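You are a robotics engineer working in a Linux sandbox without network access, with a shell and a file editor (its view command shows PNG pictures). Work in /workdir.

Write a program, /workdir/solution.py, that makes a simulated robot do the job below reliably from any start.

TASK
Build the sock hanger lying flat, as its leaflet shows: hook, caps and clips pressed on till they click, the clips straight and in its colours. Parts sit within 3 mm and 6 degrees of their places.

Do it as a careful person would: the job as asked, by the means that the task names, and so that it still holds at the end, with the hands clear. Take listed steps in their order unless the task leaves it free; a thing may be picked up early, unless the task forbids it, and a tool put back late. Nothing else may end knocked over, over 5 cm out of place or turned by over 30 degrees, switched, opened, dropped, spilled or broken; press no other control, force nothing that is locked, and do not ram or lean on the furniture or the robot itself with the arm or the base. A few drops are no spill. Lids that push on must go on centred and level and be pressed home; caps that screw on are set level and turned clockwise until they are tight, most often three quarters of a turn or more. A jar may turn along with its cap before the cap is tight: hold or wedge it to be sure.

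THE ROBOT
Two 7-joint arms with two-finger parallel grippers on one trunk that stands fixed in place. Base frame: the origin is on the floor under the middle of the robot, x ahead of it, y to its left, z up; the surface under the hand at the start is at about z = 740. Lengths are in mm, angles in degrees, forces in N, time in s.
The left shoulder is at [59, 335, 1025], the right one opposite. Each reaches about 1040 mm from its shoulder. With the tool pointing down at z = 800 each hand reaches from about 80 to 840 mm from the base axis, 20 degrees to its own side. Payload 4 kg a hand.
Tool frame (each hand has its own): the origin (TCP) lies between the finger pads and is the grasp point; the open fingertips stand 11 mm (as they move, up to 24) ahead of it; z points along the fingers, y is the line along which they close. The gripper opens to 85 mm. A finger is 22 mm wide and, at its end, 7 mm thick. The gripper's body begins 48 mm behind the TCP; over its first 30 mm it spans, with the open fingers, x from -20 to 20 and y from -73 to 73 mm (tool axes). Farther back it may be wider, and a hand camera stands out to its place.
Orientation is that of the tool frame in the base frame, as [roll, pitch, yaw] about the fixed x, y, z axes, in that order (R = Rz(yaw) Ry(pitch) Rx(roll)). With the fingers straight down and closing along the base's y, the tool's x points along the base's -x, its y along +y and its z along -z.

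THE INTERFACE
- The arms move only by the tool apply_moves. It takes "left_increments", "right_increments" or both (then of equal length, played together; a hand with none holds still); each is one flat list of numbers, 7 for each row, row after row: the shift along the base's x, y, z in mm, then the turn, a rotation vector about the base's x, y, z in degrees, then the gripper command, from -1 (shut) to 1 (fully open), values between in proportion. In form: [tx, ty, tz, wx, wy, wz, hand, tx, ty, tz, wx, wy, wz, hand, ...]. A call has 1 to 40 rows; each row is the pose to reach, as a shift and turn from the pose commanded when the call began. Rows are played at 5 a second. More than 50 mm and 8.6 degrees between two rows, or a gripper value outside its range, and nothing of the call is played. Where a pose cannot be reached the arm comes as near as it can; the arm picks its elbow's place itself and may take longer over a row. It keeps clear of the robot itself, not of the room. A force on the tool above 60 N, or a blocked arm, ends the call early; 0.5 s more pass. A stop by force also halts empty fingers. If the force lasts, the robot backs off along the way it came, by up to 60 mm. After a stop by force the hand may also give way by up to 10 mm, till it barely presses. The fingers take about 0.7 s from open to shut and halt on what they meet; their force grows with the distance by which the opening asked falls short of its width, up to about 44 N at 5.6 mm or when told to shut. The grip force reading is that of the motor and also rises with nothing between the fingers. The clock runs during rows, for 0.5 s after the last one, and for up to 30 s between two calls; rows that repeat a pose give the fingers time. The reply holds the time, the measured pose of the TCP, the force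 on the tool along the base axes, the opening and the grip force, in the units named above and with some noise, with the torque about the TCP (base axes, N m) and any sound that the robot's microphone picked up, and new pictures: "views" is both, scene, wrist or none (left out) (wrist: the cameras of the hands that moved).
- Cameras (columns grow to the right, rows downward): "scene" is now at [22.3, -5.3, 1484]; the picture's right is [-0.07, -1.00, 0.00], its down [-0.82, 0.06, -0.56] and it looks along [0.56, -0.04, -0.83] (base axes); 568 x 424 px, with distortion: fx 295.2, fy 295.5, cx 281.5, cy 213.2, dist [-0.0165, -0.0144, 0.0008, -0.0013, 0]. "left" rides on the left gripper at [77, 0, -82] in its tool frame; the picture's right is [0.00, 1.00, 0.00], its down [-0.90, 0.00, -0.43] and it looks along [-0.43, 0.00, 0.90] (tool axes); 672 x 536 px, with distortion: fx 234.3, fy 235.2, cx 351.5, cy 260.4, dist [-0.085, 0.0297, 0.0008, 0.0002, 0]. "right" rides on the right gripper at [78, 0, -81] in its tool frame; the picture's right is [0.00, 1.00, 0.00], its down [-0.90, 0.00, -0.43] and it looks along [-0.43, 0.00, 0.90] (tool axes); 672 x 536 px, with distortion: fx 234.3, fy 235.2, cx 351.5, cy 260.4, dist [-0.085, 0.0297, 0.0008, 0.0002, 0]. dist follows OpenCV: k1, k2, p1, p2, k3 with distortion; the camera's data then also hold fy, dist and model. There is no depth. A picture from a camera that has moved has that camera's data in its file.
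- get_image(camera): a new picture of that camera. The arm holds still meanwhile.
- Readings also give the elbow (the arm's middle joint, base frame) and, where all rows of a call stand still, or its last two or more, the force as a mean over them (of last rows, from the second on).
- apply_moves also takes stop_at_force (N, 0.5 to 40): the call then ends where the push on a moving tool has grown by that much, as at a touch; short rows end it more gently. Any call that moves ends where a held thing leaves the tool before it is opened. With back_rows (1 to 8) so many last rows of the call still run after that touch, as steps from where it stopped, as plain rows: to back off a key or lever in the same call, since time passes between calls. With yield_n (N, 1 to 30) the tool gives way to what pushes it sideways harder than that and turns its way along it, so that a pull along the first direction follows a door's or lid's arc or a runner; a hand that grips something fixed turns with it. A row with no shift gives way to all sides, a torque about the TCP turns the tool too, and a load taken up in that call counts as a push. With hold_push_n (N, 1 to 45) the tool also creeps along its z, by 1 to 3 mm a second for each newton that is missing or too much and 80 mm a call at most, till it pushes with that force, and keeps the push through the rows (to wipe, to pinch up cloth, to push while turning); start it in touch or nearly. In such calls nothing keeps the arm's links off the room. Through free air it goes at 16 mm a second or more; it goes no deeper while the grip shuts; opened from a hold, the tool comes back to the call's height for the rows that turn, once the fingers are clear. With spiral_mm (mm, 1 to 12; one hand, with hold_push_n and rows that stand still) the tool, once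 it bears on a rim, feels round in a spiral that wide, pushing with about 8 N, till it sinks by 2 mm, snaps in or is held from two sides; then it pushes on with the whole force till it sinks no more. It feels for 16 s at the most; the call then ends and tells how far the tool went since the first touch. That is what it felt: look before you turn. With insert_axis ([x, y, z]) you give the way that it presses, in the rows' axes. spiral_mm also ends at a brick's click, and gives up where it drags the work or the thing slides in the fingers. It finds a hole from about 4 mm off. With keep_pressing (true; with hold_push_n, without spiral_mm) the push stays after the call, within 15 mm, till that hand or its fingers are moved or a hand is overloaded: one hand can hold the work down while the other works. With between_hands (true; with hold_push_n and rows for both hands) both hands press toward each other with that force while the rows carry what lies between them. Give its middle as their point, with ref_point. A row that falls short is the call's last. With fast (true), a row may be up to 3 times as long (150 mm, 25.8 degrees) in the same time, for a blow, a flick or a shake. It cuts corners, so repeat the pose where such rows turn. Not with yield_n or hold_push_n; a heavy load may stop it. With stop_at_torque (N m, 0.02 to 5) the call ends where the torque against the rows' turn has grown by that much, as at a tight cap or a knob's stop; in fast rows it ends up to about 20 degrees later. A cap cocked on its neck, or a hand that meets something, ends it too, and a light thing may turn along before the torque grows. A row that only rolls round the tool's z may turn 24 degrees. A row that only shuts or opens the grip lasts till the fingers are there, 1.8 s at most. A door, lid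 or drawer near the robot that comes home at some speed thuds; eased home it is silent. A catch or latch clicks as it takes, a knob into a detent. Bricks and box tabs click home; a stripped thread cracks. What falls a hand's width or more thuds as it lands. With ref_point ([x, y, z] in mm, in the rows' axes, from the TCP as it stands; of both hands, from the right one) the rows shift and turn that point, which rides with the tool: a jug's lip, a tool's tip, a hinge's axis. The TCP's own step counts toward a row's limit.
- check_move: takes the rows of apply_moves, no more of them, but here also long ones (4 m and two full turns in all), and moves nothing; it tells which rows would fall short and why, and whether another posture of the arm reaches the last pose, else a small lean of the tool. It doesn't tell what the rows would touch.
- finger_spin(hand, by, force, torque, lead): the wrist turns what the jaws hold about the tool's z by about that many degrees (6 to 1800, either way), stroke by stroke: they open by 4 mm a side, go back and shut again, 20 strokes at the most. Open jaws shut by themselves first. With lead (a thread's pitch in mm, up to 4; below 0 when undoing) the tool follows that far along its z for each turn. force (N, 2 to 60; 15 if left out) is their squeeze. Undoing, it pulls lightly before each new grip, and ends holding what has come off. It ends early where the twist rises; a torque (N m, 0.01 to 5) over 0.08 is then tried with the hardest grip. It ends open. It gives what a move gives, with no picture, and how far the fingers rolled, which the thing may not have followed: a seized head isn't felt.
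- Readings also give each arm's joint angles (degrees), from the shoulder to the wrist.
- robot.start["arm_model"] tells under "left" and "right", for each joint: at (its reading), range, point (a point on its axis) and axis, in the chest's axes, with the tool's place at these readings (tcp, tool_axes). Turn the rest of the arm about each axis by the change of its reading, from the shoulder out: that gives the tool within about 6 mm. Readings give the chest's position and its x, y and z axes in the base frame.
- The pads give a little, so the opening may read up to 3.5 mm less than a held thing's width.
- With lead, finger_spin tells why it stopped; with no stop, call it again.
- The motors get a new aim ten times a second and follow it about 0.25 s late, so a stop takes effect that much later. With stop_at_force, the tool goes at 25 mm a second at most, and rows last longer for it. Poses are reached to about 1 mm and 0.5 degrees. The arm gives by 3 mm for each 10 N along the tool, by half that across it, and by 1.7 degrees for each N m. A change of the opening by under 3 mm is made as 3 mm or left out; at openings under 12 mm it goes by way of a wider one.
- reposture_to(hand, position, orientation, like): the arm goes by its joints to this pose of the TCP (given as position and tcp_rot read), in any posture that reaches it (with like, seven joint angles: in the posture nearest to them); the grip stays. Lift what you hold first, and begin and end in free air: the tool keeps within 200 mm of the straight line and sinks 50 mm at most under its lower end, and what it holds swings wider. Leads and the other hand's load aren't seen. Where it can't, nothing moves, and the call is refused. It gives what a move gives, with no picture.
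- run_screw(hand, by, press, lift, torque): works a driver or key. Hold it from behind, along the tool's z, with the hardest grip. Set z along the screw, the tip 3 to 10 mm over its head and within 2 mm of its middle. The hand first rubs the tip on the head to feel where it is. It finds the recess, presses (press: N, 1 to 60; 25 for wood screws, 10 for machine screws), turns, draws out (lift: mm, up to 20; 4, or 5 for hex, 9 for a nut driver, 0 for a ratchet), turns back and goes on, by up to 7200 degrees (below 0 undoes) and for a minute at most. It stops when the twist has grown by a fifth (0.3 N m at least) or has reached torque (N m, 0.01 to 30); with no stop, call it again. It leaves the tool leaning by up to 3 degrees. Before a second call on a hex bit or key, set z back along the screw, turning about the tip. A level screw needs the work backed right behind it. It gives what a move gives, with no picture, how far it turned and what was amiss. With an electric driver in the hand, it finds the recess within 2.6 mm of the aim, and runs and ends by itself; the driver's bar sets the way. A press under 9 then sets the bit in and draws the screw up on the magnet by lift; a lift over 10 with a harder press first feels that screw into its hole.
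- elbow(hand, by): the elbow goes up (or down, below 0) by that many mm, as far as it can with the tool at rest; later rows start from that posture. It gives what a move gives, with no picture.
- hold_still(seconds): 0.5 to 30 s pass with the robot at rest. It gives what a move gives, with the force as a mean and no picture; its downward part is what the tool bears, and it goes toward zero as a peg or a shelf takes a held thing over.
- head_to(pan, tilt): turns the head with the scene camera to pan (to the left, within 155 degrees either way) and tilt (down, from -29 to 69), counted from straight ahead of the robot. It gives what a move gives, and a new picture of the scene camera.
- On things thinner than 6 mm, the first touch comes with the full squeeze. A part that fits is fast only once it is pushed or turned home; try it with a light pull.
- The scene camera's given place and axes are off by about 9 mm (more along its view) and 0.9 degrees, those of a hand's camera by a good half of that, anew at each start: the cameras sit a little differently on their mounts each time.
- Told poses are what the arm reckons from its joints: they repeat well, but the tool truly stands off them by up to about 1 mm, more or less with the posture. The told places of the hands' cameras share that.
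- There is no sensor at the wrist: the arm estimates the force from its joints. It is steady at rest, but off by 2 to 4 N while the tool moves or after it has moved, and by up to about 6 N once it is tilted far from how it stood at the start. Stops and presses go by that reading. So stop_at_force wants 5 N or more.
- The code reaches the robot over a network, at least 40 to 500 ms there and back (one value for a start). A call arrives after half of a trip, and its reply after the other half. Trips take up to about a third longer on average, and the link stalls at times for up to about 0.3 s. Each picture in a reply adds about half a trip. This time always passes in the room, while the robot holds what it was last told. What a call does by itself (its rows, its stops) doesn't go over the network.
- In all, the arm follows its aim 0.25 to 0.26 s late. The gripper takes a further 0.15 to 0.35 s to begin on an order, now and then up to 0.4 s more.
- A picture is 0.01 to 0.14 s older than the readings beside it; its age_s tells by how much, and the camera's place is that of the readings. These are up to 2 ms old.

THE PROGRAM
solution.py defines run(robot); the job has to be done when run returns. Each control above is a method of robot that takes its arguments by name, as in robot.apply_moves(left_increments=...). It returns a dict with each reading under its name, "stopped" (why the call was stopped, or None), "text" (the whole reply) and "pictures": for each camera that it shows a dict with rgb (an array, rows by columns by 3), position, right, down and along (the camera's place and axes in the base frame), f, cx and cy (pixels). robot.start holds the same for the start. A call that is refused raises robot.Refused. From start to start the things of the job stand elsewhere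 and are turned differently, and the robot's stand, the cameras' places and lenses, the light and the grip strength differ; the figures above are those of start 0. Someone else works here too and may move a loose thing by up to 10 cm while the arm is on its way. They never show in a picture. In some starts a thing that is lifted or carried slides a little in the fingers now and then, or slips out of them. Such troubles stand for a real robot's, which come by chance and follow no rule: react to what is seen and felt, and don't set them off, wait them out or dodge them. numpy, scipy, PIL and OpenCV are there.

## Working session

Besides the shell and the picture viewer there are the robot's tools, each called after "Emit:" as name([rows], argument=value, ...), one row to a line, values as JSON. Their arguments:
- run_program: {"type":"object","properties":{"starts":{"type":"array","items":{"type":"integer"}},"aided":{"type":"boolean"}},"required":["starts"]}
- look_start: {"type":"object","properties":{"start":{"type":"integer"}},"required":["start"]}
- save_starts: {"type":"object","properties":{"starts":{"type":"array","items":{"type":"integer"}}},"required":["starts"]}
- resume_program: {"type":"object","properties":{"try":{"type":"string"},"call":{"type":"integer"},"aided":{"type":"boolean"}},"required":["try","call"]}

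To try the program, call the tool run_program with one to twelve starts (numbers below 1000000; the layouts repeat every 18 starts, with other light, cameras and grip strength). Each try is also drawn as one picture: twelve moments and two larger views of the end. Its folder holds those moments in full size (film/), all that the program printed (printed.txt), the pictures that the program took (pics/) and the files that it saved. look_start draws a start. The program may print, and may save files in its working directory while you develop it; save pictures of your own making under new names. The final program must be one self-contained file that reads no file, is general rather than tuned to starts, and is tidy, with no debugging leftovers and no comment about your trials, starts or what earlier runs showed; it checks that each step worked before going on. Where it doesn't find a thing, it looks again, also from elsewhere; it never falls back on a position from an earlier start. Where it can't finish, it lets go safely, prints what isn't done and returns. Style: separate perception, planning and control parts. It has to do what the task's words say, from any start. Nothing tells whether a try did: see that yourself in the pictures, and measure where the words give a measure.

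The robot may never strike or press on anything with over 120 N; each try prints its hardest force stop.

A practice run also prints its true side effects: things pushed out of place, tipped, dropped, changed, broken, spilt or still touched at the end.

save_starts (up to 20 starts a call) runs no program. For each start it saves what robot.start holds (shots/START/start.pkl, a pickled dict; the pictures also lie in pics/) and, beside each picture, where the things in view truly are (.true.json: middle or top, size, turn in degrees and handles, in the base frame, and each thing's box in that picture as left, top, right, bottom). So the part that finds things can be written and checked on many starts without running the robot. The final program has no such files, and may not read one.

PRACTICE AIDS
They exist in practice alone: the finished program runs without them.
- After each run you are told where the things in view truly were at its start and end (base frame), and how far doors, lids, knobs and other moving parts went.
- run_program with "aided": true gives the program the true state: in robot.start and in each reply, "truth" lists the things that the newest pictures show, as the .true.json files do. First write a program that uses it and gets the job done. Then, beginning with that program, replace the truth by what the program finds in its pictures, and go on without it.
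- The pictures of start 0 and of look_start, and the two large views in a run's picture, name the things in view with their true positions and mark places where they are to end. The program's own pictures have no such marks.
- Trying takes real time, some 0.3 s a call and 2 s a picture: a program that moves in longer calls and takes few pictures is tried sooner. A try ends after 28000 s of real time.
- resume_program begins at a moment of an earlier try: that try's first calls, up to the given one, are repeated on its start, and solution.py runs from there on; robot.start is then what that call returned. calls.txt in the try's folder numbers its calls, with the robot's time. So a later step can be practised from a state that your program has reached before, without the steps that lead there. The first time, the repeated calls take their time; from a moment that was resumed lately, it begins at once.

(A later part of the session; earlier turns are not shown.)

```bash
cd /workdir && cat src/44_plan.py
```

```text
# ======================================================================================
# Planning: grasps, and which part goes where next
# ======================================================================================

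FINGER_THICKNESS = 7.0
FINGER = np.array([[x, y, -back] for x in np.linspace(-11, 11, 9)
                   for y, back in ((0, 0), (3.5, 0), (7.5, 0), (7.5, 9), (9, 18), (19, 31), (30, 45))])
BODY = np.array([[x, y, z] for x in (-20, 0, 20) for y, z in ((0, -47), (40, -47), (40, -24), (58, -55), (75, -85))]
                + [[x, y, z] for x, z in ((55, -82), (100, -66), (110, -90)) for y in (0, 24)], float)
CARRY_HEIGHT = 42.0  # of anything's lowest point above the board
RELEASE_GAP = 9.0  # by how much the fingers open to let go
MOUNT_PITCHES = (12, 20, 4, -6, 28)
MOUNT_HOLDS = {  # how far along a part it is held for mounting, how high the fingertips are and how wide it is there
    'hook': (0.0, 7.3, 15.0), 'link': (0.0, 2.5, 12.0), 'cap': (0.0, 2.0, 16.0), 'clip': (-22.0, 2.7, 18.6)}
SQUARING_HOLDS = {'hook': (52.0, 4.0, 51.6), 'link': (0.0, 2.5, 12.0), 'clip': (-52.0, 4.0, 15.5)}
STATIONS = {  # where else it can be held, across its length
    'frame': [(0, -22), (0, 22)], 'bar': [(0, 0), (0, -46), (0, 46), (0, -93), (0, 93)], 'hook': [(0, 0), (52, 0)],
    'link': [(0, 0), (12, 0), (-12, 0)], 'clip': [(-24, 0), (-44, 0), (-58, 0)], 'cap': [(0, 0)]}
HOVERS = {  # where a held part waits beside its seat, so that the camera sees both: ahead and outward
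    'hook': (-60, 0), 'link': (-40, 35), 'cap': (0, 25), 'clip': (-16, 0)}
HOVER_HEIGHT = 22.0
STRAIGHT = {'hook': 2.2, 'clip': 2.2, 'link': 0.75}  # a part that is more askew is straightened
MOST_NUDGES, MOST_TURNS = 5, 4  # for each part
GRASP_PITCHES, GRASP_ROLLS = (8, -4, 20, -16, 32, -28, 42), (0, 10, 15, 19, 24)  # a leaning hand reaches farther
GRASP_GAPS = ((13, 13), (8, 8), (5, 5), (3, 13), (13, 3), (3, 3))  # between a part and the fingers as they come down
SNUG_GAP = 6.0  # the least that they add up to


@lru_cache(maxsize=200)
def hand_points(width, opening, margin=0.0):
    """Points on the hand's underside while its fingers go from one opening to another."""
    half = np.vstack([FINGER * [1 + margin / 11, 1, 1] + [0, gap / 2, finger_reach(gap)]
                      for gap in np.linspace(width, opening + 2 * margin, 4)] + [BODY])
    return np.vstack([half, half * [1, -1, 1]])


def headroom(relief, tool, points):
    points = apply(tool, points)
    return float((points[:, 2] - relief.at(points)).min())


def fingers_on(point, pitch, width, yaw=0.0, roll=0.0):
    """The tool's pose with the pads on both sides of a point and their lowest corner at its height."""
    sense = 1.0 if pitch >= 0 else -1.0
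    return (shift(*point) @ turn(z=yaw) @ turn(x=roll) @ shift(-sense * 11 * max(0.0, 1 - abs(pitch) / 45))
            @ tool_axes(0, pitch) @ shift(sense * 11, 0, -finger_reach(width)))


def mount_hold(kind, pitch):
    """The tool's pose in the axes of a part that it is to mount."""
    along, height, width = MOUNT_HOLDS[kind]
    tool = fingers_on((along, 0, height), pitch, width)
    if kind == 'clip':  # as near to the eye as the rail lets the fingers come
        tool = shift(-RAIL_WIDTH / 2 - 1.7 - apply(tool, [11, 0, finger_reach(width)])[0]) @ tool
    return tool


def hover_pose(slot, place):
    ahead, outward = HOVERS[slot.kind]
    return place @ shift(ahead, outward * np.sign(slot.seat[1, 3]), HOVER_HEIGHT)


@dataclass
class Hold:
    """How the hand works on a mounted part, in the axes of its place."""
    tool: np.ndarray
    opening: float = 0.0
    point: np.ndarray = None  # where the fingertips bear


def pressing_holds(kind):
    """Holds in which the shut fingertips rest on a part, as near to its pin as they can without touching that."""
    if kind == 'cap':
        return [Hold(fingers_on((0, 0, 12), pitch, 0), point=12 * UP) for pitch in (0, 8, 16, 24)]
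    sense, pitches = (1, (10, 20, 30)) if kind == 'hook' else (-1, (-8, -2, 4))
    tools = [shift(sense * (5.8 + 4 * max(0.0, sense * np.tan(np.radians(pitch)))), 0, 14)
             @ tool_axes(0, pitch) @ shift(sense * 11, 0, -finger_reach(0)) for pitch in pitches]
    return [Hold(tool, point=apply(tool, [-11 * np.sign(pitch), 0, finger_reach(0)]))
            for tool, pitch in zip(tools, pitches)]


def squaring_holds(kind):
    """Holds by which a mounted part can be turned about its pin."""
    along, height, width = SQUARING_HOLDS[kind]
    return [hold for gap in (14, 8) for pitch in MOUNT_PITCHES for hold in (
        Hold(fingers_on((along, 0, height), pitch, width), width + gap),
        Hold(mount_hold(kind, pitch), MOUNT_HOLDS[kind][2] + gap))]


def sits_well(error):
    """Whether a part lies within what the job allows."""
    return error is not None and np.hypot(*error[:2, 3]) < 3 and abs(heading(error)) < 6


def nearer_side(point):
    return 'left' if point[1] > 0 else 'right'


class PinSearch:
    """Where to try next for a pin that was missed: the likeliest place that no touch has ruled out."""
    STEP, SCATTER, CAPTURE = 0.1, 1.1, 0.9

    def __init__(self):
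        self.offsets = TopView((0, 0, 0), (4, 4), self.STEP).points
        self.odds = np.exp(-np.linalg.norm(self.offsets, axis=2) / self.SCATTER)

    def next_offset(self):
        odds = cv2.GaussianBlur(self.odds, (0, 0), 0.6 * self.CAPTURE / self.STEP)
        return self.offsets[np.unravel_index(np.argmax(odds), odds.shape)]

    def missed(self, offset):
        self.odds *= 0.02 + ramp(np.linalg.norm((self.offsets - offset)[..., :2], axis=2), self.CAPTURE, 0.6)


def alike_poses(part):
    """The poses in which a part would look as it does."""
    turns = range(0, 360, 360 if part.rest == 1 else {'cap': 30, 'link': 180}.get(part.kind, 360))
    axis = part.lean[:3, 2]
    return sorted((turned_about(part.pose, part.middle, axis * angle) for angle in turns),
                  key=lambda pose: abs(replace(part, pose=pose).yaw))


def squared(pose, point, across):
    """A part's pose after the jaws have turned its nearest axis onto the line along which they close."""
    cosines = across @ pose[:3, :3]
    nearest = np.argmax(np.abs(cosines))
    twist = np.cross(pose[:3, nearest] * np.sign(cosines[nearest]), across)
    return turned_about(pose, point, np.degrees(twist / np.sinc(np.arcsin(min(1.0, np.linalg.norm(twist))) / np.pi)))


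@dataclass
class Handling:
    """How a part is held to be laid down again."""
    attitude: np.ndarray  # in which it is let go
    rest: int  # in which it then lands
    stations: list
    leans: list  # the hand's yaw against the part, and its pitch
    height: float = -2.0  # of the fingertips above the part's underside, at least
    gap: float = RELEASE_GAP

    def landing(self, kind, pose, level):
        """The pose in which a part comes to lie: it falls about its lowest corner."""
        foot = HULLS[kind][np.argmin(apply(pose, HULLS[kind])[:, 2])]
        flat = lying(kind, self.rest, 0, 0, heading(pose @ inverse(self.attitude)), level)
        return shift(*(apply(pose, foot) - apply(flat, foot))[:2]) @ flat


def either_way(pitches):
    return [(yaw, pitch) for pitch in pitches for yaw in (0, 180)]


def carrying(part):
    """Moves a part as it lies."""
    return Handling(RESTS[part.kind][part.rest], part.rest, STATIONS[part.kind], either_way(GRASP_PITCHES))


def rolling(axis, stations, height):
    """Rolls a long part off its side, as far as lets its edge meet the board just before the lower finger."""
    lean = np.degrees(np.arctan2(FINGER_THICKNESS, height)) + 3
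    return Handling(turn(*lean * np.array(axis)), 0, stations, either_way((0, 14, -14)), height, gap=6.0)


def upending(sense, station):
    """Swings a part that lies upside down over its eye, and stands it on that, leaning the right way."""
    leans = [(90 - 90 * sense, pitch) for pitch in (58, 50, 66)]
    return Handling(turn(y=65 * sense), 0, [station], leans, gap=2 * RELEASE_GAP)


TIPPINGS = {  # for each rest but the upright one
    ('cap', 1): Handling(turn(y=14), 0, STATIONS['cap'], [(0, -26), (180, 50)]),
    ('cap', 2): Handling(turn(y=104), 1, STATIONS['cap'], [(0, -26), (180, 50)]),
    ('bar', 1): rolling((0, 1, 0), STATIONS['bar'], 11.0),
    ('bar', 2): rolling((0, -1, 0), STATIONS['bar'], 11.0),
    ('link', 1): rolling((1, 0, 0), STATIONS['link'], 8.5),
    ('clip', 1): rolling((1, 0, 0), [(-46, 0), (-54, 0)], 10.5),
    ('clip', 2): rolling((-1, 0, 0), [(-46, 0), (-54, 0)], 10.5),
    ('clip', 3): upending(1, (-56, 0)),
    ('link', 2): upending(1, (-12, 0)),
    ('hook', 1): upending(-1, (52, 0))}


def next_hold(part):
    """About how the hand will come for a part."""
    if part.rest == 0 and part.kind in MOUNT_HOLDS:
        return part.pose @ mount_hold(part.kind, MOUNT_PITCHES[0])
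    handling = TIPPINGS[part.kind, part.rest] if part.rest else carrying(part)
    flip, pitch = handling.leans[0]
    point = apply(part.pose, [*handling.stations[0], MIDDLES[part.kind][2]])
    return fingers_on(point, pitch, 16, part.yaw + flip + (90 if part.kind in FACES else 0))


@dataclass
class Grasp:
    part: Part
    tool: np.ndarray
    grip: np.ndarray  # the part's pose in the tool frame once the jaws have shut
    width: float
    opening: float
    handling: Handling

    def holds(self, width):
        """Whether shut fingers that stand so wide apart have the part between them."""
        return width > max(3.0, self.width / 2 - 2)

    @property
    def sink(self):
        """How much higher the hand has to stay till its fingers are nearly shut, if one hangs lower."""
        return (self.opening - self.width - SNUG_GAP) / 2 * abs(self.tool[2, 1])


@dataclass
class Plan:
    side: str
    grasp: Grasp
    slot: Slot = None  # where the part is mounted
    target: np.ndarray = None  # or else its pose when it is let go

    @property
    def part(self):
        return self.grasp.part

    @property
    def tool(self):
        return self.grasp.tool


@dataclass
class Nudge:
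    """A plan to slide a part along under the shut fingertips."""
    side: str
    part: Part
    tool: np.ndarray
    stroke: list  # the shifts through which it goes


def mount_grasps(part, pitch, relief):
    """Grasps from which an upright part can go straight onto its pin."""
    width = MOUNT_HOLDS[part.kind][2]
    for pose in alike_poses(part):
        pose = lying(part.kind, 0, *part.middle[:2], heading(pose), part.middle[2] - MIDDLES[part.kind][2])
        tool = pose @ mount_hold(part.kind, pitch)
        for gap in (16, 10, SNUG_GAP):
            if headroom(relief, tool, hand_points(width, width + gap, 1.5)) > 1.2:
                yield Grasp(part, tool, inverse(tool) @ pose, width, width + gap, carrying(part))
                break


def any_grasps(part, relief, handling, roll=0):
    """All grasps by which a part can be handled so, the best first."""
    kind, rated = part.kind, []
    for pose, (rank, station) in itertools.product(alike_poses(part), enumerate(handling.stations)):
        yaw = replace(part, pose=pose).yaw + (90 if kind in FACES else 0)
        axes = shift(*apply(pose, [*station, MIDDLES[kind][2]])) @ turn(z=yaw)
        points = apply(inverse(axes) @ pose, CLOUDS[kind])
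        points = points[(np.abs(points[:, 0]) < 10) & (np.abs(points[:, 1]) < 28)]
        width = float(np.ptp(points[:, 1]))
        middle = apply(axes, [0, (points[:, 1].min() + points[:, 1].max()) / 2, 0])
        bottom, top = axes[2, 3] + points[:, 2].min(), axes[2, 3] + points[:, 2].max()
        for (order, (flip, pitch)), lean in itertools.product(enumerate(handling.leans), {roll, -roll}):
            centred = fingers_on((*middle[:2], 0), pitch, width, yaw + flip, lean)
            slant, held = abs(centred[2, 1]) / 2, squared(pose, middle, centred[:3, 1])
            for left, right in GRASP_GAPS:
                tool = shift(*axes[:3, 1] * (left - right) / 2) @ centred
                room = min(headroom(relief, tool, hand_points(width, width + gap, 1.5)) + slant * (gap - SNUG_GAP)
                           for gap in (left + right, SNUG_GAP))
                height = max((1.0 if roll else 2.0) - room, bottom + handling.height)
                if top - height < max(3.5, 2 + slant * width):
                    continue
                grasp = Grasp(part, shift(z=height) @ tool, inverse(shift(z=height) @ centred) @ held,
                              width, width + left + right, handling)
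                drop = apply(let_go_at(grasp, handling.attitude, 0.0), HULLS[kind])[:, 2].min()
                if drop < 8:
                    rated.append((4 * max(0.0, 7 - top + height) + 15 / left + 15 / right + rank + order / 4 + drop
                                  + abs(wrap(yaw + flip)) / 90, grasp))
    return [grasp for _, grasp in sorted(rated, key=lambda pair: pair[0])]


def lies_sideways(tool):
    """Whether one finger is under what the hand holds."""
    return abs(tool[2, 1]) > 0.5


def let_go_at(grasp, pose, level):
    """A held part's pose, raised or lowered till it or the hand just meets a level.

    The fingers need room to open, unless one lies under the part: that one stays down, and only the other gives way.
    """
    tool = pose @ inverse(grasp.grip)
    gap, room = (0, 0) if lies_sideways(tool) else (grasp.handling.gap, 1)
    hand = apply(tool, hand_points(grasp.width, grasp.width + gap))
    return shift(z=level - min(apply(pose, HULLS[grasp.part.kind])[:, 2].min(), hand[:, 2].min() - room)) @ pose


class Planner:
    """Chooses the next part, the arm and the grasp, and where the part goes."""
    PLACE_TOLERANCE = {'frame': (12.0, 4.0), 'bar': (3.0, 0.8)}

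    def __init__(self, scene, reaches):
        self.scene, self.reaches = scene, reaches

    def in_place(self, rail, slack=1.0):
        """Whether the frame or the bar lies well enough for the next step."""
        offset = self.scene.offset(rail)
        far, askew = slack * np.array(self.PLACE_TOLERANCE[rail.kind])
        return rail.rest == 0 and np.hypot(*offset[:2, 3]) < far and abs(heading(offset)) < askew

    def strayed_rails(self):
        """The frame or the bar if it has left its place before a link holds them together."""
        scene = self.scene
        return [rail for rail in (scene.frame, scene.bar) if rail and not scene.linked
                and scene.slot_of(rail.kind).filled and not self.in_place(rail, 2.5)]

    def crooked(self, slack):
        """The slot whose part is to be straightened next, or None. Turning either link squares the bar."""
        scene = self.scene
        slots = [slot for slot in scene.slots if slot.filled and slot.kind in STRAIGHT and slot.turns < MOST_TURNS
                 and abs(scene.askew(slot)) > slack * STRAIGHT[slot.kind] and not scene.lacks('link')]
        return min(slots, key=lambda slot: slot.turns, default=None)

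    def resting_place(self, grasp, side):
        """Where to lay a held part down, out of the way if that can be."""
        for keep_free in ([] if grasp.part.kind in FACES else self.scene.planned(), []):
            target = self.free_spot(grasp, side, keep_free)
            if target is not None:
                return target
        raise Trouble(f'there is no room for the {grasp.part.name}')

    def next_plan(self, slots, side):
        """What to do next toward filling the slots, or None if no part for them is known or can be taken."""
        scene = self.scene
        sides = sorted(SIDES, key=lambda other: other != side)
        loose = sorted(scene.loose, key=lambda part: (part.failures, part not in scene.fresh))
        zone = scene.relief(scene.planned())
        for part in loose:
            if part.kind not in FACES and part.failures < 6 and self.crowds(part, zone):
                plan = self.transfer(part, sides, scene.planned()) or self.nudge(part, sides)
                if plan:
                    return plan
        pairs = [(part, slot) for part in loose for slot in slots if part.name == f'{slot.colour} {slot.kind}']
        for _, equals in itertools.groupby(pairs, key=lambda pair: pair[0].failures):
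            equals = sorted(equals, key=lambda pair: (
                pair[0] not in scene.fresh, nearer_side(pair[0].middle) != side,
                np.linalg.norm(pair[0].middle - place_of(scene.place(pair[1])))))
            for plan_for, (part, slot) in itertools.product((self.direct, self.by_way_of_the_board), equals):
                plan = plan_for(part, slot, sides)
                if plan:
                    return plan
        return next(filter(None, (self.nudge(part, sides) for part, _ in pairs)), None)

    def crowds(self, part, zone):
        """Whether a part lies where the hanger is to be, and isn't about to go into it."""
        if part is self.scene.passed_on:
            return False
        return zone.space(apply(part.pose, CLOUDS[part.kind][::5])).min() < 14

    def direct(self, part, slot, sides):
        """A plan that takes a part straight to its slot."""
        scene, place = self.scene, self.scene.place(slot)
        relief = scene.obstacles(part)
        if part.rest or part.hemmed_in:
            return None
        if slot.kind in FACES:
            for grasp, side in itertools.product(any_grasps(part, relief, carrying(part))[:40], sides):
                target = let_go_at(grasp, place, scene.level)
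                if self.reaches[side].allows(grasp.tool) and self.reaches[side].allows(target @ inverse(grasp.grip)):
                    return Plan(side, grasp, target=target)
            return None
        uncertain = part.kind == 'link' and not relief.bears(part)
        if part.tilt > 3 or uncertain or part.doubted:
            return None
        for pitches, side in itertools.product((MOUNT_PITCHES[:3], MOUNT_PITCHES[3:]), sides):
            reach = self.reaches[side]
            for pitch in pitches:
                grip = inverse(mount_hold(slot.kind, pitch))
                if reach.allows(place @ inverse(grip), 15) and reach.allows(hover_pose(slot, place) @ inverse(grip), 25):
                    for grasp in mount_grasps(part, pitch, relief):
                        if reach.allows(grasp.tool):
                            return Plan(side, grasp, slot)
        return None

    def by_way_of_the_board(self, part, slot, sides):
        """A plan that lays a part down where and how it is easier to take for its slot."""
        place = self.scene.place(slot)
        next_side = nearer_side(place_of(place))
        keep_free = [] if slot.kind == 'bar' else [Part(slot.kind, slot.colour, place)]
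        return self.transfer(part, sorted(sides, key=lambda side: side != next_side), keep_free, next_side)

    def nudge(self, part, sides):
        """A plan that makes room round a part: it slides to where there is more, or else shoves its neighbours aside."""
        if part.nudges >= MOST_NUDGES:
            return None
        relief, points = self.scene.obstacles(part), apply(part.pose, CLOUDS[part.kind])
        yaw = part.yaw + (90 if part.kind in FACES else 0)
        shifts = TopView((0, 0, 0), (24, 24), 4).points.reshape(-1, 3)
        ways = points[::7] + np.array([0, 0.3, 0.6, 1.0])[:, None, None, None] * shifts[:, None]
        room = np.minimum(relief.space(ways), 14).mean(2)
        gains = (room[1:] - room[0]).mean(0) - 1e3 * (~relief.on_table(ways[-1])).mean(1)
        across = apply(turn(z=yaw), [0, 15 + 2 * part.nudges, 0])
        stroke = [shifts[np.argmax(gains)]] if gains.max() > 1.5 else [across, -across, np.zeros(3)]
        stations = np.roll(STATIONS[part.kind], part.nudges + 1, 0)
        for station, (flip, pitch), side in itertools.product(stations, either_way((0, 12, 24, -12, 36)), sides):
            x, y, _ = apply(part.pose, [*station, MIDDLES[part.kind][2]])
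            top = points[np.hypot(*(points[:, :2] - (x, y)).T) < 12, 2].max()
            tool = fingers_on((x, y, top), pitch, 0, yaw + flip)
            if all(headroom(relief, shift(*step) @ tool, hand_points(0, 0)) > -1
                   and self.reaches[side].allows(shift(*step) @ tool) for step in [np.zeros(3), *stroke]):
                return Nudge(side, part, tool, stroke)
        return None

    def transfer(self, part, sides, keep_free, next_side=None):
        if part.hemmed_in:
            return None
        relief = self.scene.obstacles(part)
        ways = [(TIPPINGS[part.kind, part.rest], 0)] if part.rest else []
        for handling, roll in ways + [(carrying(part), roll) for roll in GRASP_ROLLS]:
            grasps = any_grasps(part, relief, handling, roll)
            for some, side in itertools.product((grasps[:12], grasps[12:]), sides):
                for grasp in itertools.islice((grasp for grasp in some if self.reaches[side].allows(grasp.tool)), 6):
                    target = self.free_spot(grasp, side, keep_free, next_side)
                    if target is not None:
                        return Plan(side, grasp, target=target)
        return None

    def free_spot(self, grasp, side, keep_free, next_side=None):
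        """The pose in which to let a held part go on the board, well within the reach of the arm that takes it next."""
        scene, part, handling, options = self.scene, grasp.part, grasp.handling, []
        giver, taker = self.reaches[side], self.reaches[next_side or side]
        standing, reserved = scene.obstacles(part), scene.obstacles(part, keep_free)
        spots = apply(scene.board, TopView((0, 0, 0), (156, 420), 12).points.reshape(-1, 3))
        spots = spots[reserved.space(spots) > 16]
        for yaw in heading(scene.board) + np.arange(-180, 180, 30):
            pose = let_go_at(grasp, turn(z=yaw) @ handling.attitude, 0.0)
            landed = replace(part, pose=handling.landing(part.kind, pose, 0.0), rest=handling.rest)
            pose, landed.pose = (shift(*-landed.middle[:2]) @ each for each in (pose, landed.pose))
            tool, again = pose @ inverse(grasp.grip), next_hold(landed)
            footprint = spots[:, None] + apply(landed.pose, CLOUDS[part.kind][::40])
            hand = apply(tool, hand_points(grasp.width, grasp.width + handling.gap))
            hand = spots[:, None] + np.vstack([hand[hand[:, 2] < 30][::3], place_of(tool)])
            space = np.minimum(reserved.space(footprint).min(1), standing.space(hand).min(1) + 7)
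            wrists = spots + apply(tool, WRIST_IN_TOOL)
            cost = (4 * np.maximum(0, 26 - space) + 0.5 * giver.strain(wrists)
                    + taker.strain(spots + apply(again, WRIST_IN_TOOL))
                    + 0.15 * abs(yaw) + 0.04 * np.linalg.norm(spots - part.middle, axis=1))
            usable = (space > 12) & standing.on_board(footprint, 8).all(1) & (giver.stretch(wrists) < Reach.LONGEST - 8)
            options += [(cost[i], shift(*spots[i]), pose, again)
                        for i in np.argsort(cost + 1e6 * ~usable)[[0, 8, 40, 120]] if usable[i]]
        options.sort(key=lambda option: option[0])
        for takers in ([taker], [giver], []):
            for _, spot, pose, again in options:
                if giver.allows(spot @ pose @ inverse(grasp.grip)) and all(arm.allows(spot @ again) for arm in takers):
                    return spot @ pose
        return None
```

```bash
cd /workdir && cat src/60_arm.py src/62_scout.py
```

```text
# ======================================================================================
# Control: one arm
# ======================================================================================

PRESS_FORCES, TOUCH_FORCE, LET_UP_FORCE = (32, 45), 8, 2


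class Arm:
    """Moves one arm, and keeps track of what it reads and holds."""

    def __init__(self, robot, side):
        self.robot, self.side, self.camera = robot, side, Camera()
        self.kinematics = Kinematics(robot.start, side)
        self.reach = Reach(self.kinematics, side)
        self.clicked, self.grasp = False, None
        self.read(robot.start)
        self.aim, self.opening = self.pose, FULL_OPENING

    def read(self, reply):
        self.pose = shift(*reply[self.side + '_position'])
        self.pose[:3, :3] = Rotation.from_euler('xyz', reply[self.side + '_tcp_rot'], degrees=True).as_matrix()
        self.joints = np.array(reply[self.side + '_joint angles'], float)
        self.width = reply[self.side + '_width']
        self.clicked |= any(sound in str(reply.get('heard')) for sound in ('snap', 'click'))

    @property
    def held(self):
        """The part in the fingers, where it is now."""
        return self.grasp and replace(self.grasp.part, pose=self.pose @ self.grasp.grip)

    def look(self):
        return View(self.robot.get_image(camera=self.side)['pictures'][self.side], self.camera, self.pose, self.width)

    def play(self, poses, **options):
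        """Plays poses as rows. Returns why the arm stopped early, or None."""
        grip = float(np.clip(2 * self.opening / FULL_OPENING - 1, -1, 1))
        stopped = None
        while poses and not stopped:
            rows = []
            for pose in poses[:40]:
                twist = rotation_vector(pose @ inverse(self.aim))
                if rows and np.linalg.norm(twist) > 165:
                    break
                rows.append([*(pose[:3, 3] - self.aim[:3, 3]), *twist, grip])
            reply = self.robot.apply_moves(**{self.side + '_increments': np.ravel(rows).tolist()}, **options)
            self.read(reply)
            self.aim, poses = poses[len(rows) - 1], poses[len(rows):]
            stopped = reply['stopped'] or ('out of reach' if 'out of reach' in reply['text'] else None)
        # The next rows count from here, which makes up for the arm's steady lag but not for its scatter.
        self.aim = self.pose if stopped or 'hold_push_n' in options else halfway(self.aim, self.pose)
        return stopped

    def rows(self, goals, row_shift=ROW_SHIFT):
        """Poses through the goals; the arm dwells at each, so that it cuts no corner."""
        poses, joints = [self.aim], self.joints
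        for goal in goals:
            leg = self.kinematics.path(joints, poses[-1], goal, row_shift)
            poses += leg + [goal] * (1 if goal is goals[-1] else 2)
            for pose in leg if goal is not goals[-1] else ():
                followed = self.kinematics.follow(joints, pose)
                joints = joints if followed is None else followed
        return poses[1:]

    def move(self, *goals, row_shift=ROW_SHIFT):
        """Goes straight through the goals in free air."""
        stopped = self.play(self.rows(goals, row_shift))
        if stopped:
            raise Trouble(f'the {self.side} arm was stopped: {stopped}')

    def try_going(self, *goals, then=()):
        """Goes to the goals by a way that leaves the arm able to go on. Returns whether there is one."""
        load = apply(self.grasp.grip, HULLS[self.grasp.part.kind][::4]) if self.grasp else np.zeros((0, 3))
        route = self.reach.route(self.joints, list(goals), list(then), load)
        for posture, leg in route or ():
            if posture is not None:
                angles = Rotation.from_matrix(self.pose[:3, :3]).as_euler('xyz', degrees=True)
                self.read(self.robot.reposture_to(hand=self.side, position=self.pose[:3, 3].tolist(),
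                                                  orientation=angles.tolist(), like=posture.tolist()))
                self.aim = self.pose
            self.move(*leg)
        return route is not None

    def go(self, *goals, then=()):
        if not self.try_going(*goals, then=then):
            raise Trouble(f'the {self.side} arm finds no way')

    def raised(self, pose, level):
        """A pose, lifted till the hand and its load are clear of all that lies on the board."""
        points = hand_points(0, FULL_OPENING)
        if self.grasp:
            points = np.vstack([points, apply(self.grasp.grip, HULLS[self.grasp.part.kind])])
        return shift(z=max(0.0, level + CARRY_HEIGHT - apply(pose, points)[:, 2].min())) @ pose

    def set_opening(self, opening):
        self.opening = opening
        self.play([self.aim])

    def settle(self, goal):
        """Goes to a near pose, and once more from a little higher if it wasn't reached closely."""
        self.move(goal, row_shift=12)
        if distance(self.pose, goal) > 0.6:
            self.move(shift(z=4) @ goal, goal)

    def lower(self, goal, row_shift):
        """Goes toward a goal till something is touched. Returns how far above the goal the hand stays."""
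        stopped = self.play(self.rows([goal], row_shift), stop_at_force=TOUCH_FORCE)
        if stopped and 'force' not in stopped:
            raise Trouble(f'the {self.side} arm was stopped: {stopped}')
        return self.pose[2, 3] - goal[2, 3]

    def press(self, point):
        """Pushes straight down at a point that the hand is touching, harder till it clicks, and lets up.

        The arm bends aside under the load, so it is led against that bend: else it would drag the work along.
        """
        travel, twist = self.kinematics.give(self.joints, point - place_of(self.pose))
        axis, load = travel / np.linalg.norm(travel), TOUCH_FORCE / 2
        for force in (*PRESS_FORCES, LET_UP_FORCE):
            if self.clicked and force > load:
                continue
            turns = np.outer(np.minimum(np.arange(1, 9) / 4, 1), twist * (force - load) / -axis[2])
            poses = [turned_about(self.aim, place_of(self.aim), vector) for vector in turns]
            if self.play(poses, hold_push_n=force, insert_axis=axis.tolist()):
                return
            load = force


class Arms:
    """The two arms: one works while the other is parked."""

    def __init__(self, robot):
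        self.both = {side: Arm(robot, side) for side in SIDES}
        self.working = self.both['right']

    def __iter__(self):
        """The working arm, then the other."""
        return iter(sorted(self.both.values(), key=lambda arm: arm is not self.working))

    def set_room(self, **changes):
        for arm in self:
            arm.reach.set_room(**changes)

    def park(self):
        self.working.go(self.working.reach.parking)

    def use(self, side):
        if side != self.working.side:
            self.park()
            self.working = self.both[side]
        return self.working


# ======================================================================================
# Control: taking the cameras to where they see what is needed
# ======================================================================================

INSPECTION_STOPS = np.array([[85, 0, 0], [-40, 85, 0], [-40, -85, 0], [-125, -85, 0], [-125, 85, 0]])  # frame's axes


class Scout:
    """Builds up the scene and keeps it up to date."""

    def __init__(self, arms):
        self.arms, self.scene, self.searches = arms, None, 0

    def view_of(self, point, gap, yaws=(0,), pitch=12.0, roll=0.0, ray=-27.0):
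        """A picture of a point by the working hand, or None if it can't get there."""
        arm = self.arms.working
        arm.opening = FULL_OPENING
        for yaw in yaws:
            for pose in arm.reach.viewpoints(np.asarray(point, float), gap, yaw, pitch, roll, ray):
                if arm.try_going(arm.raised(pose, self.scene.level)):
                    return arm.look()
        return None

    def view_by_either(self, *arguments, **options):
        for arm in self.arms:
            self.arms.use(arm.side)
            view = self.view_of(*arguments, **options)
            if view:
                return view
        return None

    def find_workplace(self):
        for ahead, pitch in ((380, 20), (420, 35), (400, 5)):
            views = []
            for arm in self.arms:
                arm.go(shift(ahead, 280 * arm.reach.outward, 1000) @ tool_axes(0, pitch))
                views.append(arm.look())
            board = find_board(views)
            if board is None:
                continue
            for view in views:
                view.camera.cast = measure_cast(view, board)
            frame = find_rail(views, board, 'frame', 'white')
            if frame is not None:
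                return Scene(board, 40.0, frame)
        raise Trouble('the board with the frame is nowhere to be seen')

    def survey(self, side):
        """Looks over one half of the table, and learns from the frame how that hand's camera sits."""
        scene, arm = self.scene, self.arms.use(side)
        outward, first_mount = arm.reach.outward, arm.camera.mount
        for _ in range(3):
            views = [self.view_of(apply(scene.board, [ahead, 280 * outward, 0]), 330, pitch=pitch, ray=-pitch)
                     for ahead, pitch in ((-30, 0), (70, 15))]
            views += [self.view_of(apply(scene.frame.pose, [25, 0, 10]), gap, [yaw * outward], 10, roll * outward, -10)
                      for gap, yaw, roll in ((250, -70, 0), (250, 60, 0), (220, 0, -25), (160, 0, 0), (300, 0, 0))]
            views = [view for view in views if view]
            frame, found = calibrate(views, scene.frame.pose)
            if found > 0.8:
                arm.camera.calibrated = True
                scene.frame.pose = frame
                return views
            arm.camera.mount = first_mount
            frame = find_rail(views[-1:], scene.board, 'frame', 'white')
            scene.frame.pose = scene.frame.pose if frame is None else frame
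        raise Trouble(f"the {side} camera's pictures of the frame don't agree")

    def read_leaflet(self):
        """Finds the leaflet and reads the clips' colours from it."""
        scene = self.scene
        for aside in (0, -120, 120):
            view = self.view_of(apply(scene.board, [190, aside, 0]), 260, pitch=18, ray=0)
            scene.leaflet = view and find_leaflet(view, scene.board)
            if scene.leaflet is None:
                continue
            self.arms.set_room(leaflet=scene.leaflet, leaflet_width=LEAFLET_WIDTH + 20)
            scene.observe(view, apply(scene.board, [190, aside, 0]), 250)
            plan = apply(scene.leaflet, on_leaflet(PLAN_MIDDLE, 30.0))
            for arm, gap in itertools.product(self.arms, (180, 160, 200)):
                self.arms.use(arm.side)
                view = self.view_of(plan, gap, [heading(scene.leaflet)], pitch=20, ray=5)
                leaflet = view and find_leaflet(view, scene.board)
                colours = leaflet is not None and read_colours(view, leaflet)
                if colours:
                    return colours
        raise Trouble("the leaflet can't be read")

    def explore(self):
        """Finds the board, the leaflet and the parts."""
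        scene = self.scene = self.find_workplace()
        self.arms.set_room(middle=scene.board[1, 3], half_width=TABLE_WIDTH / 2 - 10,
                           leaflet=scene.board @ shift(BOARD_DEPTH / 2 + 40, 0, -BOARD_THICKNESS))
        for arm, other in itertools.permutations(self.arms):
            arm.reach.set_room(other_hand=place_of(other.reach.parking) + [30, 0, 0])
        views, levels = [], []
        for side in SIDES:
            views += self.survey(side)
            levels.append(scene.frame.pose[2, 3] + FACE_SEEMS_LOWER)
        scene.board = level_fit(views, BOARD, 'wood', at_height(scene.board, np.mean(levels)), [10, 5, 3])[0]
        scene.rim = find_rim(views, scene.board)
        scene.frame.pose = at_height(scene.frame.pose, scene.level)
        scene.steps = building_steps(*self.read_leaflet())
        for view in views:
            height = view.pose[2, 3] - scene.level
            if height > 270:
                scene.observe(view, place_of(view.pose), 0.95 * height)
        scene.fresh = []

    def look_around(self, point, gap, radius, yaw=0.0):
        """Brings what is known around a point up to date. Returns the picture, or None."""
        view = self.view_of(point, gap, yaw + np.array([0, 45, -45, 90, -90, 180]))
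        if view:
            if self.scene.relief(self.scene.built()).space(np.asarray(point)) < 25:
                self.scene.follow_work(view)
            self.scene.observe(view, point, radius)
        return view

    def look_at(self, part, yaw):
        if part is self.scene.frame:
            self.review()
            self.scene.fresh = [part]
        elif not self.look_around(part.middle, 290 if part.kind == 'bar' else 185, 110, yaw):
            raise Trouble(f"the {part.name} can't be seen")

    def review(self):
        """Looks at the whole work from above."""
        scene = self.scene
        middle = apply(scene.frame.pose, [-40, 0, 0])
        for gap, yaw in ((290, 0), (350, 30), (350, -30)):
            view = self.view_by_either(middle, gap, [yaw, yaw + 45, yaw - 45], pitch=10, ray=-18)
            if view and scene.locate_work(view):
                scene.follow_work(view)
                scene.observe(view, middle, 240)
                return
        raise Trouble("the work can't be found")

    def search(self, first_stops, is_enough):
        """Goes over the table, each time from elsewhere, till enough is known. Returns whether it is."""
        self.searches += 1
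        stops = [apply(self.scene.board, [x, y, 0]) for y in (0, 220, 440, -220, -440) for x in (-120, 20, 170)]
        for point in first_stops + stops:
            self.arms.use(nearer_side(point))
            self.look_around(point, 250 - 25 * (self.searches % 3), 170, yaw=40 * (self.searches % 3 - 1))
            if is_enough():
                return True
        return False

    def inspect(self):
        """Looks closely at the built hanger. Returns how each part lies in its place: None if it isn't seen there."""
        scene, errors, shears = self.scene, {}, []
        stops = apply(scene.frame.pose, INSPECTION_STOPS)
        nearest = {slot: np.argmin(np.linalg.norm(stops - apply(scene.place(slot), MIDDLES[slot.kind]), axis=1))
                   for slot in scene.slots if slot.kind not in FACES}
        for number, stop in enumerate(stops):
            view = self.view_by_either(stop, 200, heading(scene.frame.pose) + np.array([0, 30, -30]), ray=-12)
            slots = [slot for slot in nearest if nearest[slot] == number]
            found = {rail.kind: scene.track(view, rail) if view else 0.0 for rail in (scene.frame, scene.bar)}
            if min(found[slot.base] for slot in slots) < 0.5:
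                raise Trouble('the work has moved')
            if min(found.values()) > 0.7 and any(slot.kind == 'link' for slot in slots):
                shears.append(scene.offset(scene.bar))
            errors.update({slot: scene.seat_error(view, slot) for slot in slots})
        if not shears:
            raise Trouble("the bar and the frame can't be seen together")
        bar = scene.slot_of('bar')
        errors[bar] = halfway(shears[0], shears[-1])
        scene.bar.pose = scene.place(bar) @ errors[bar]
        return errors
```

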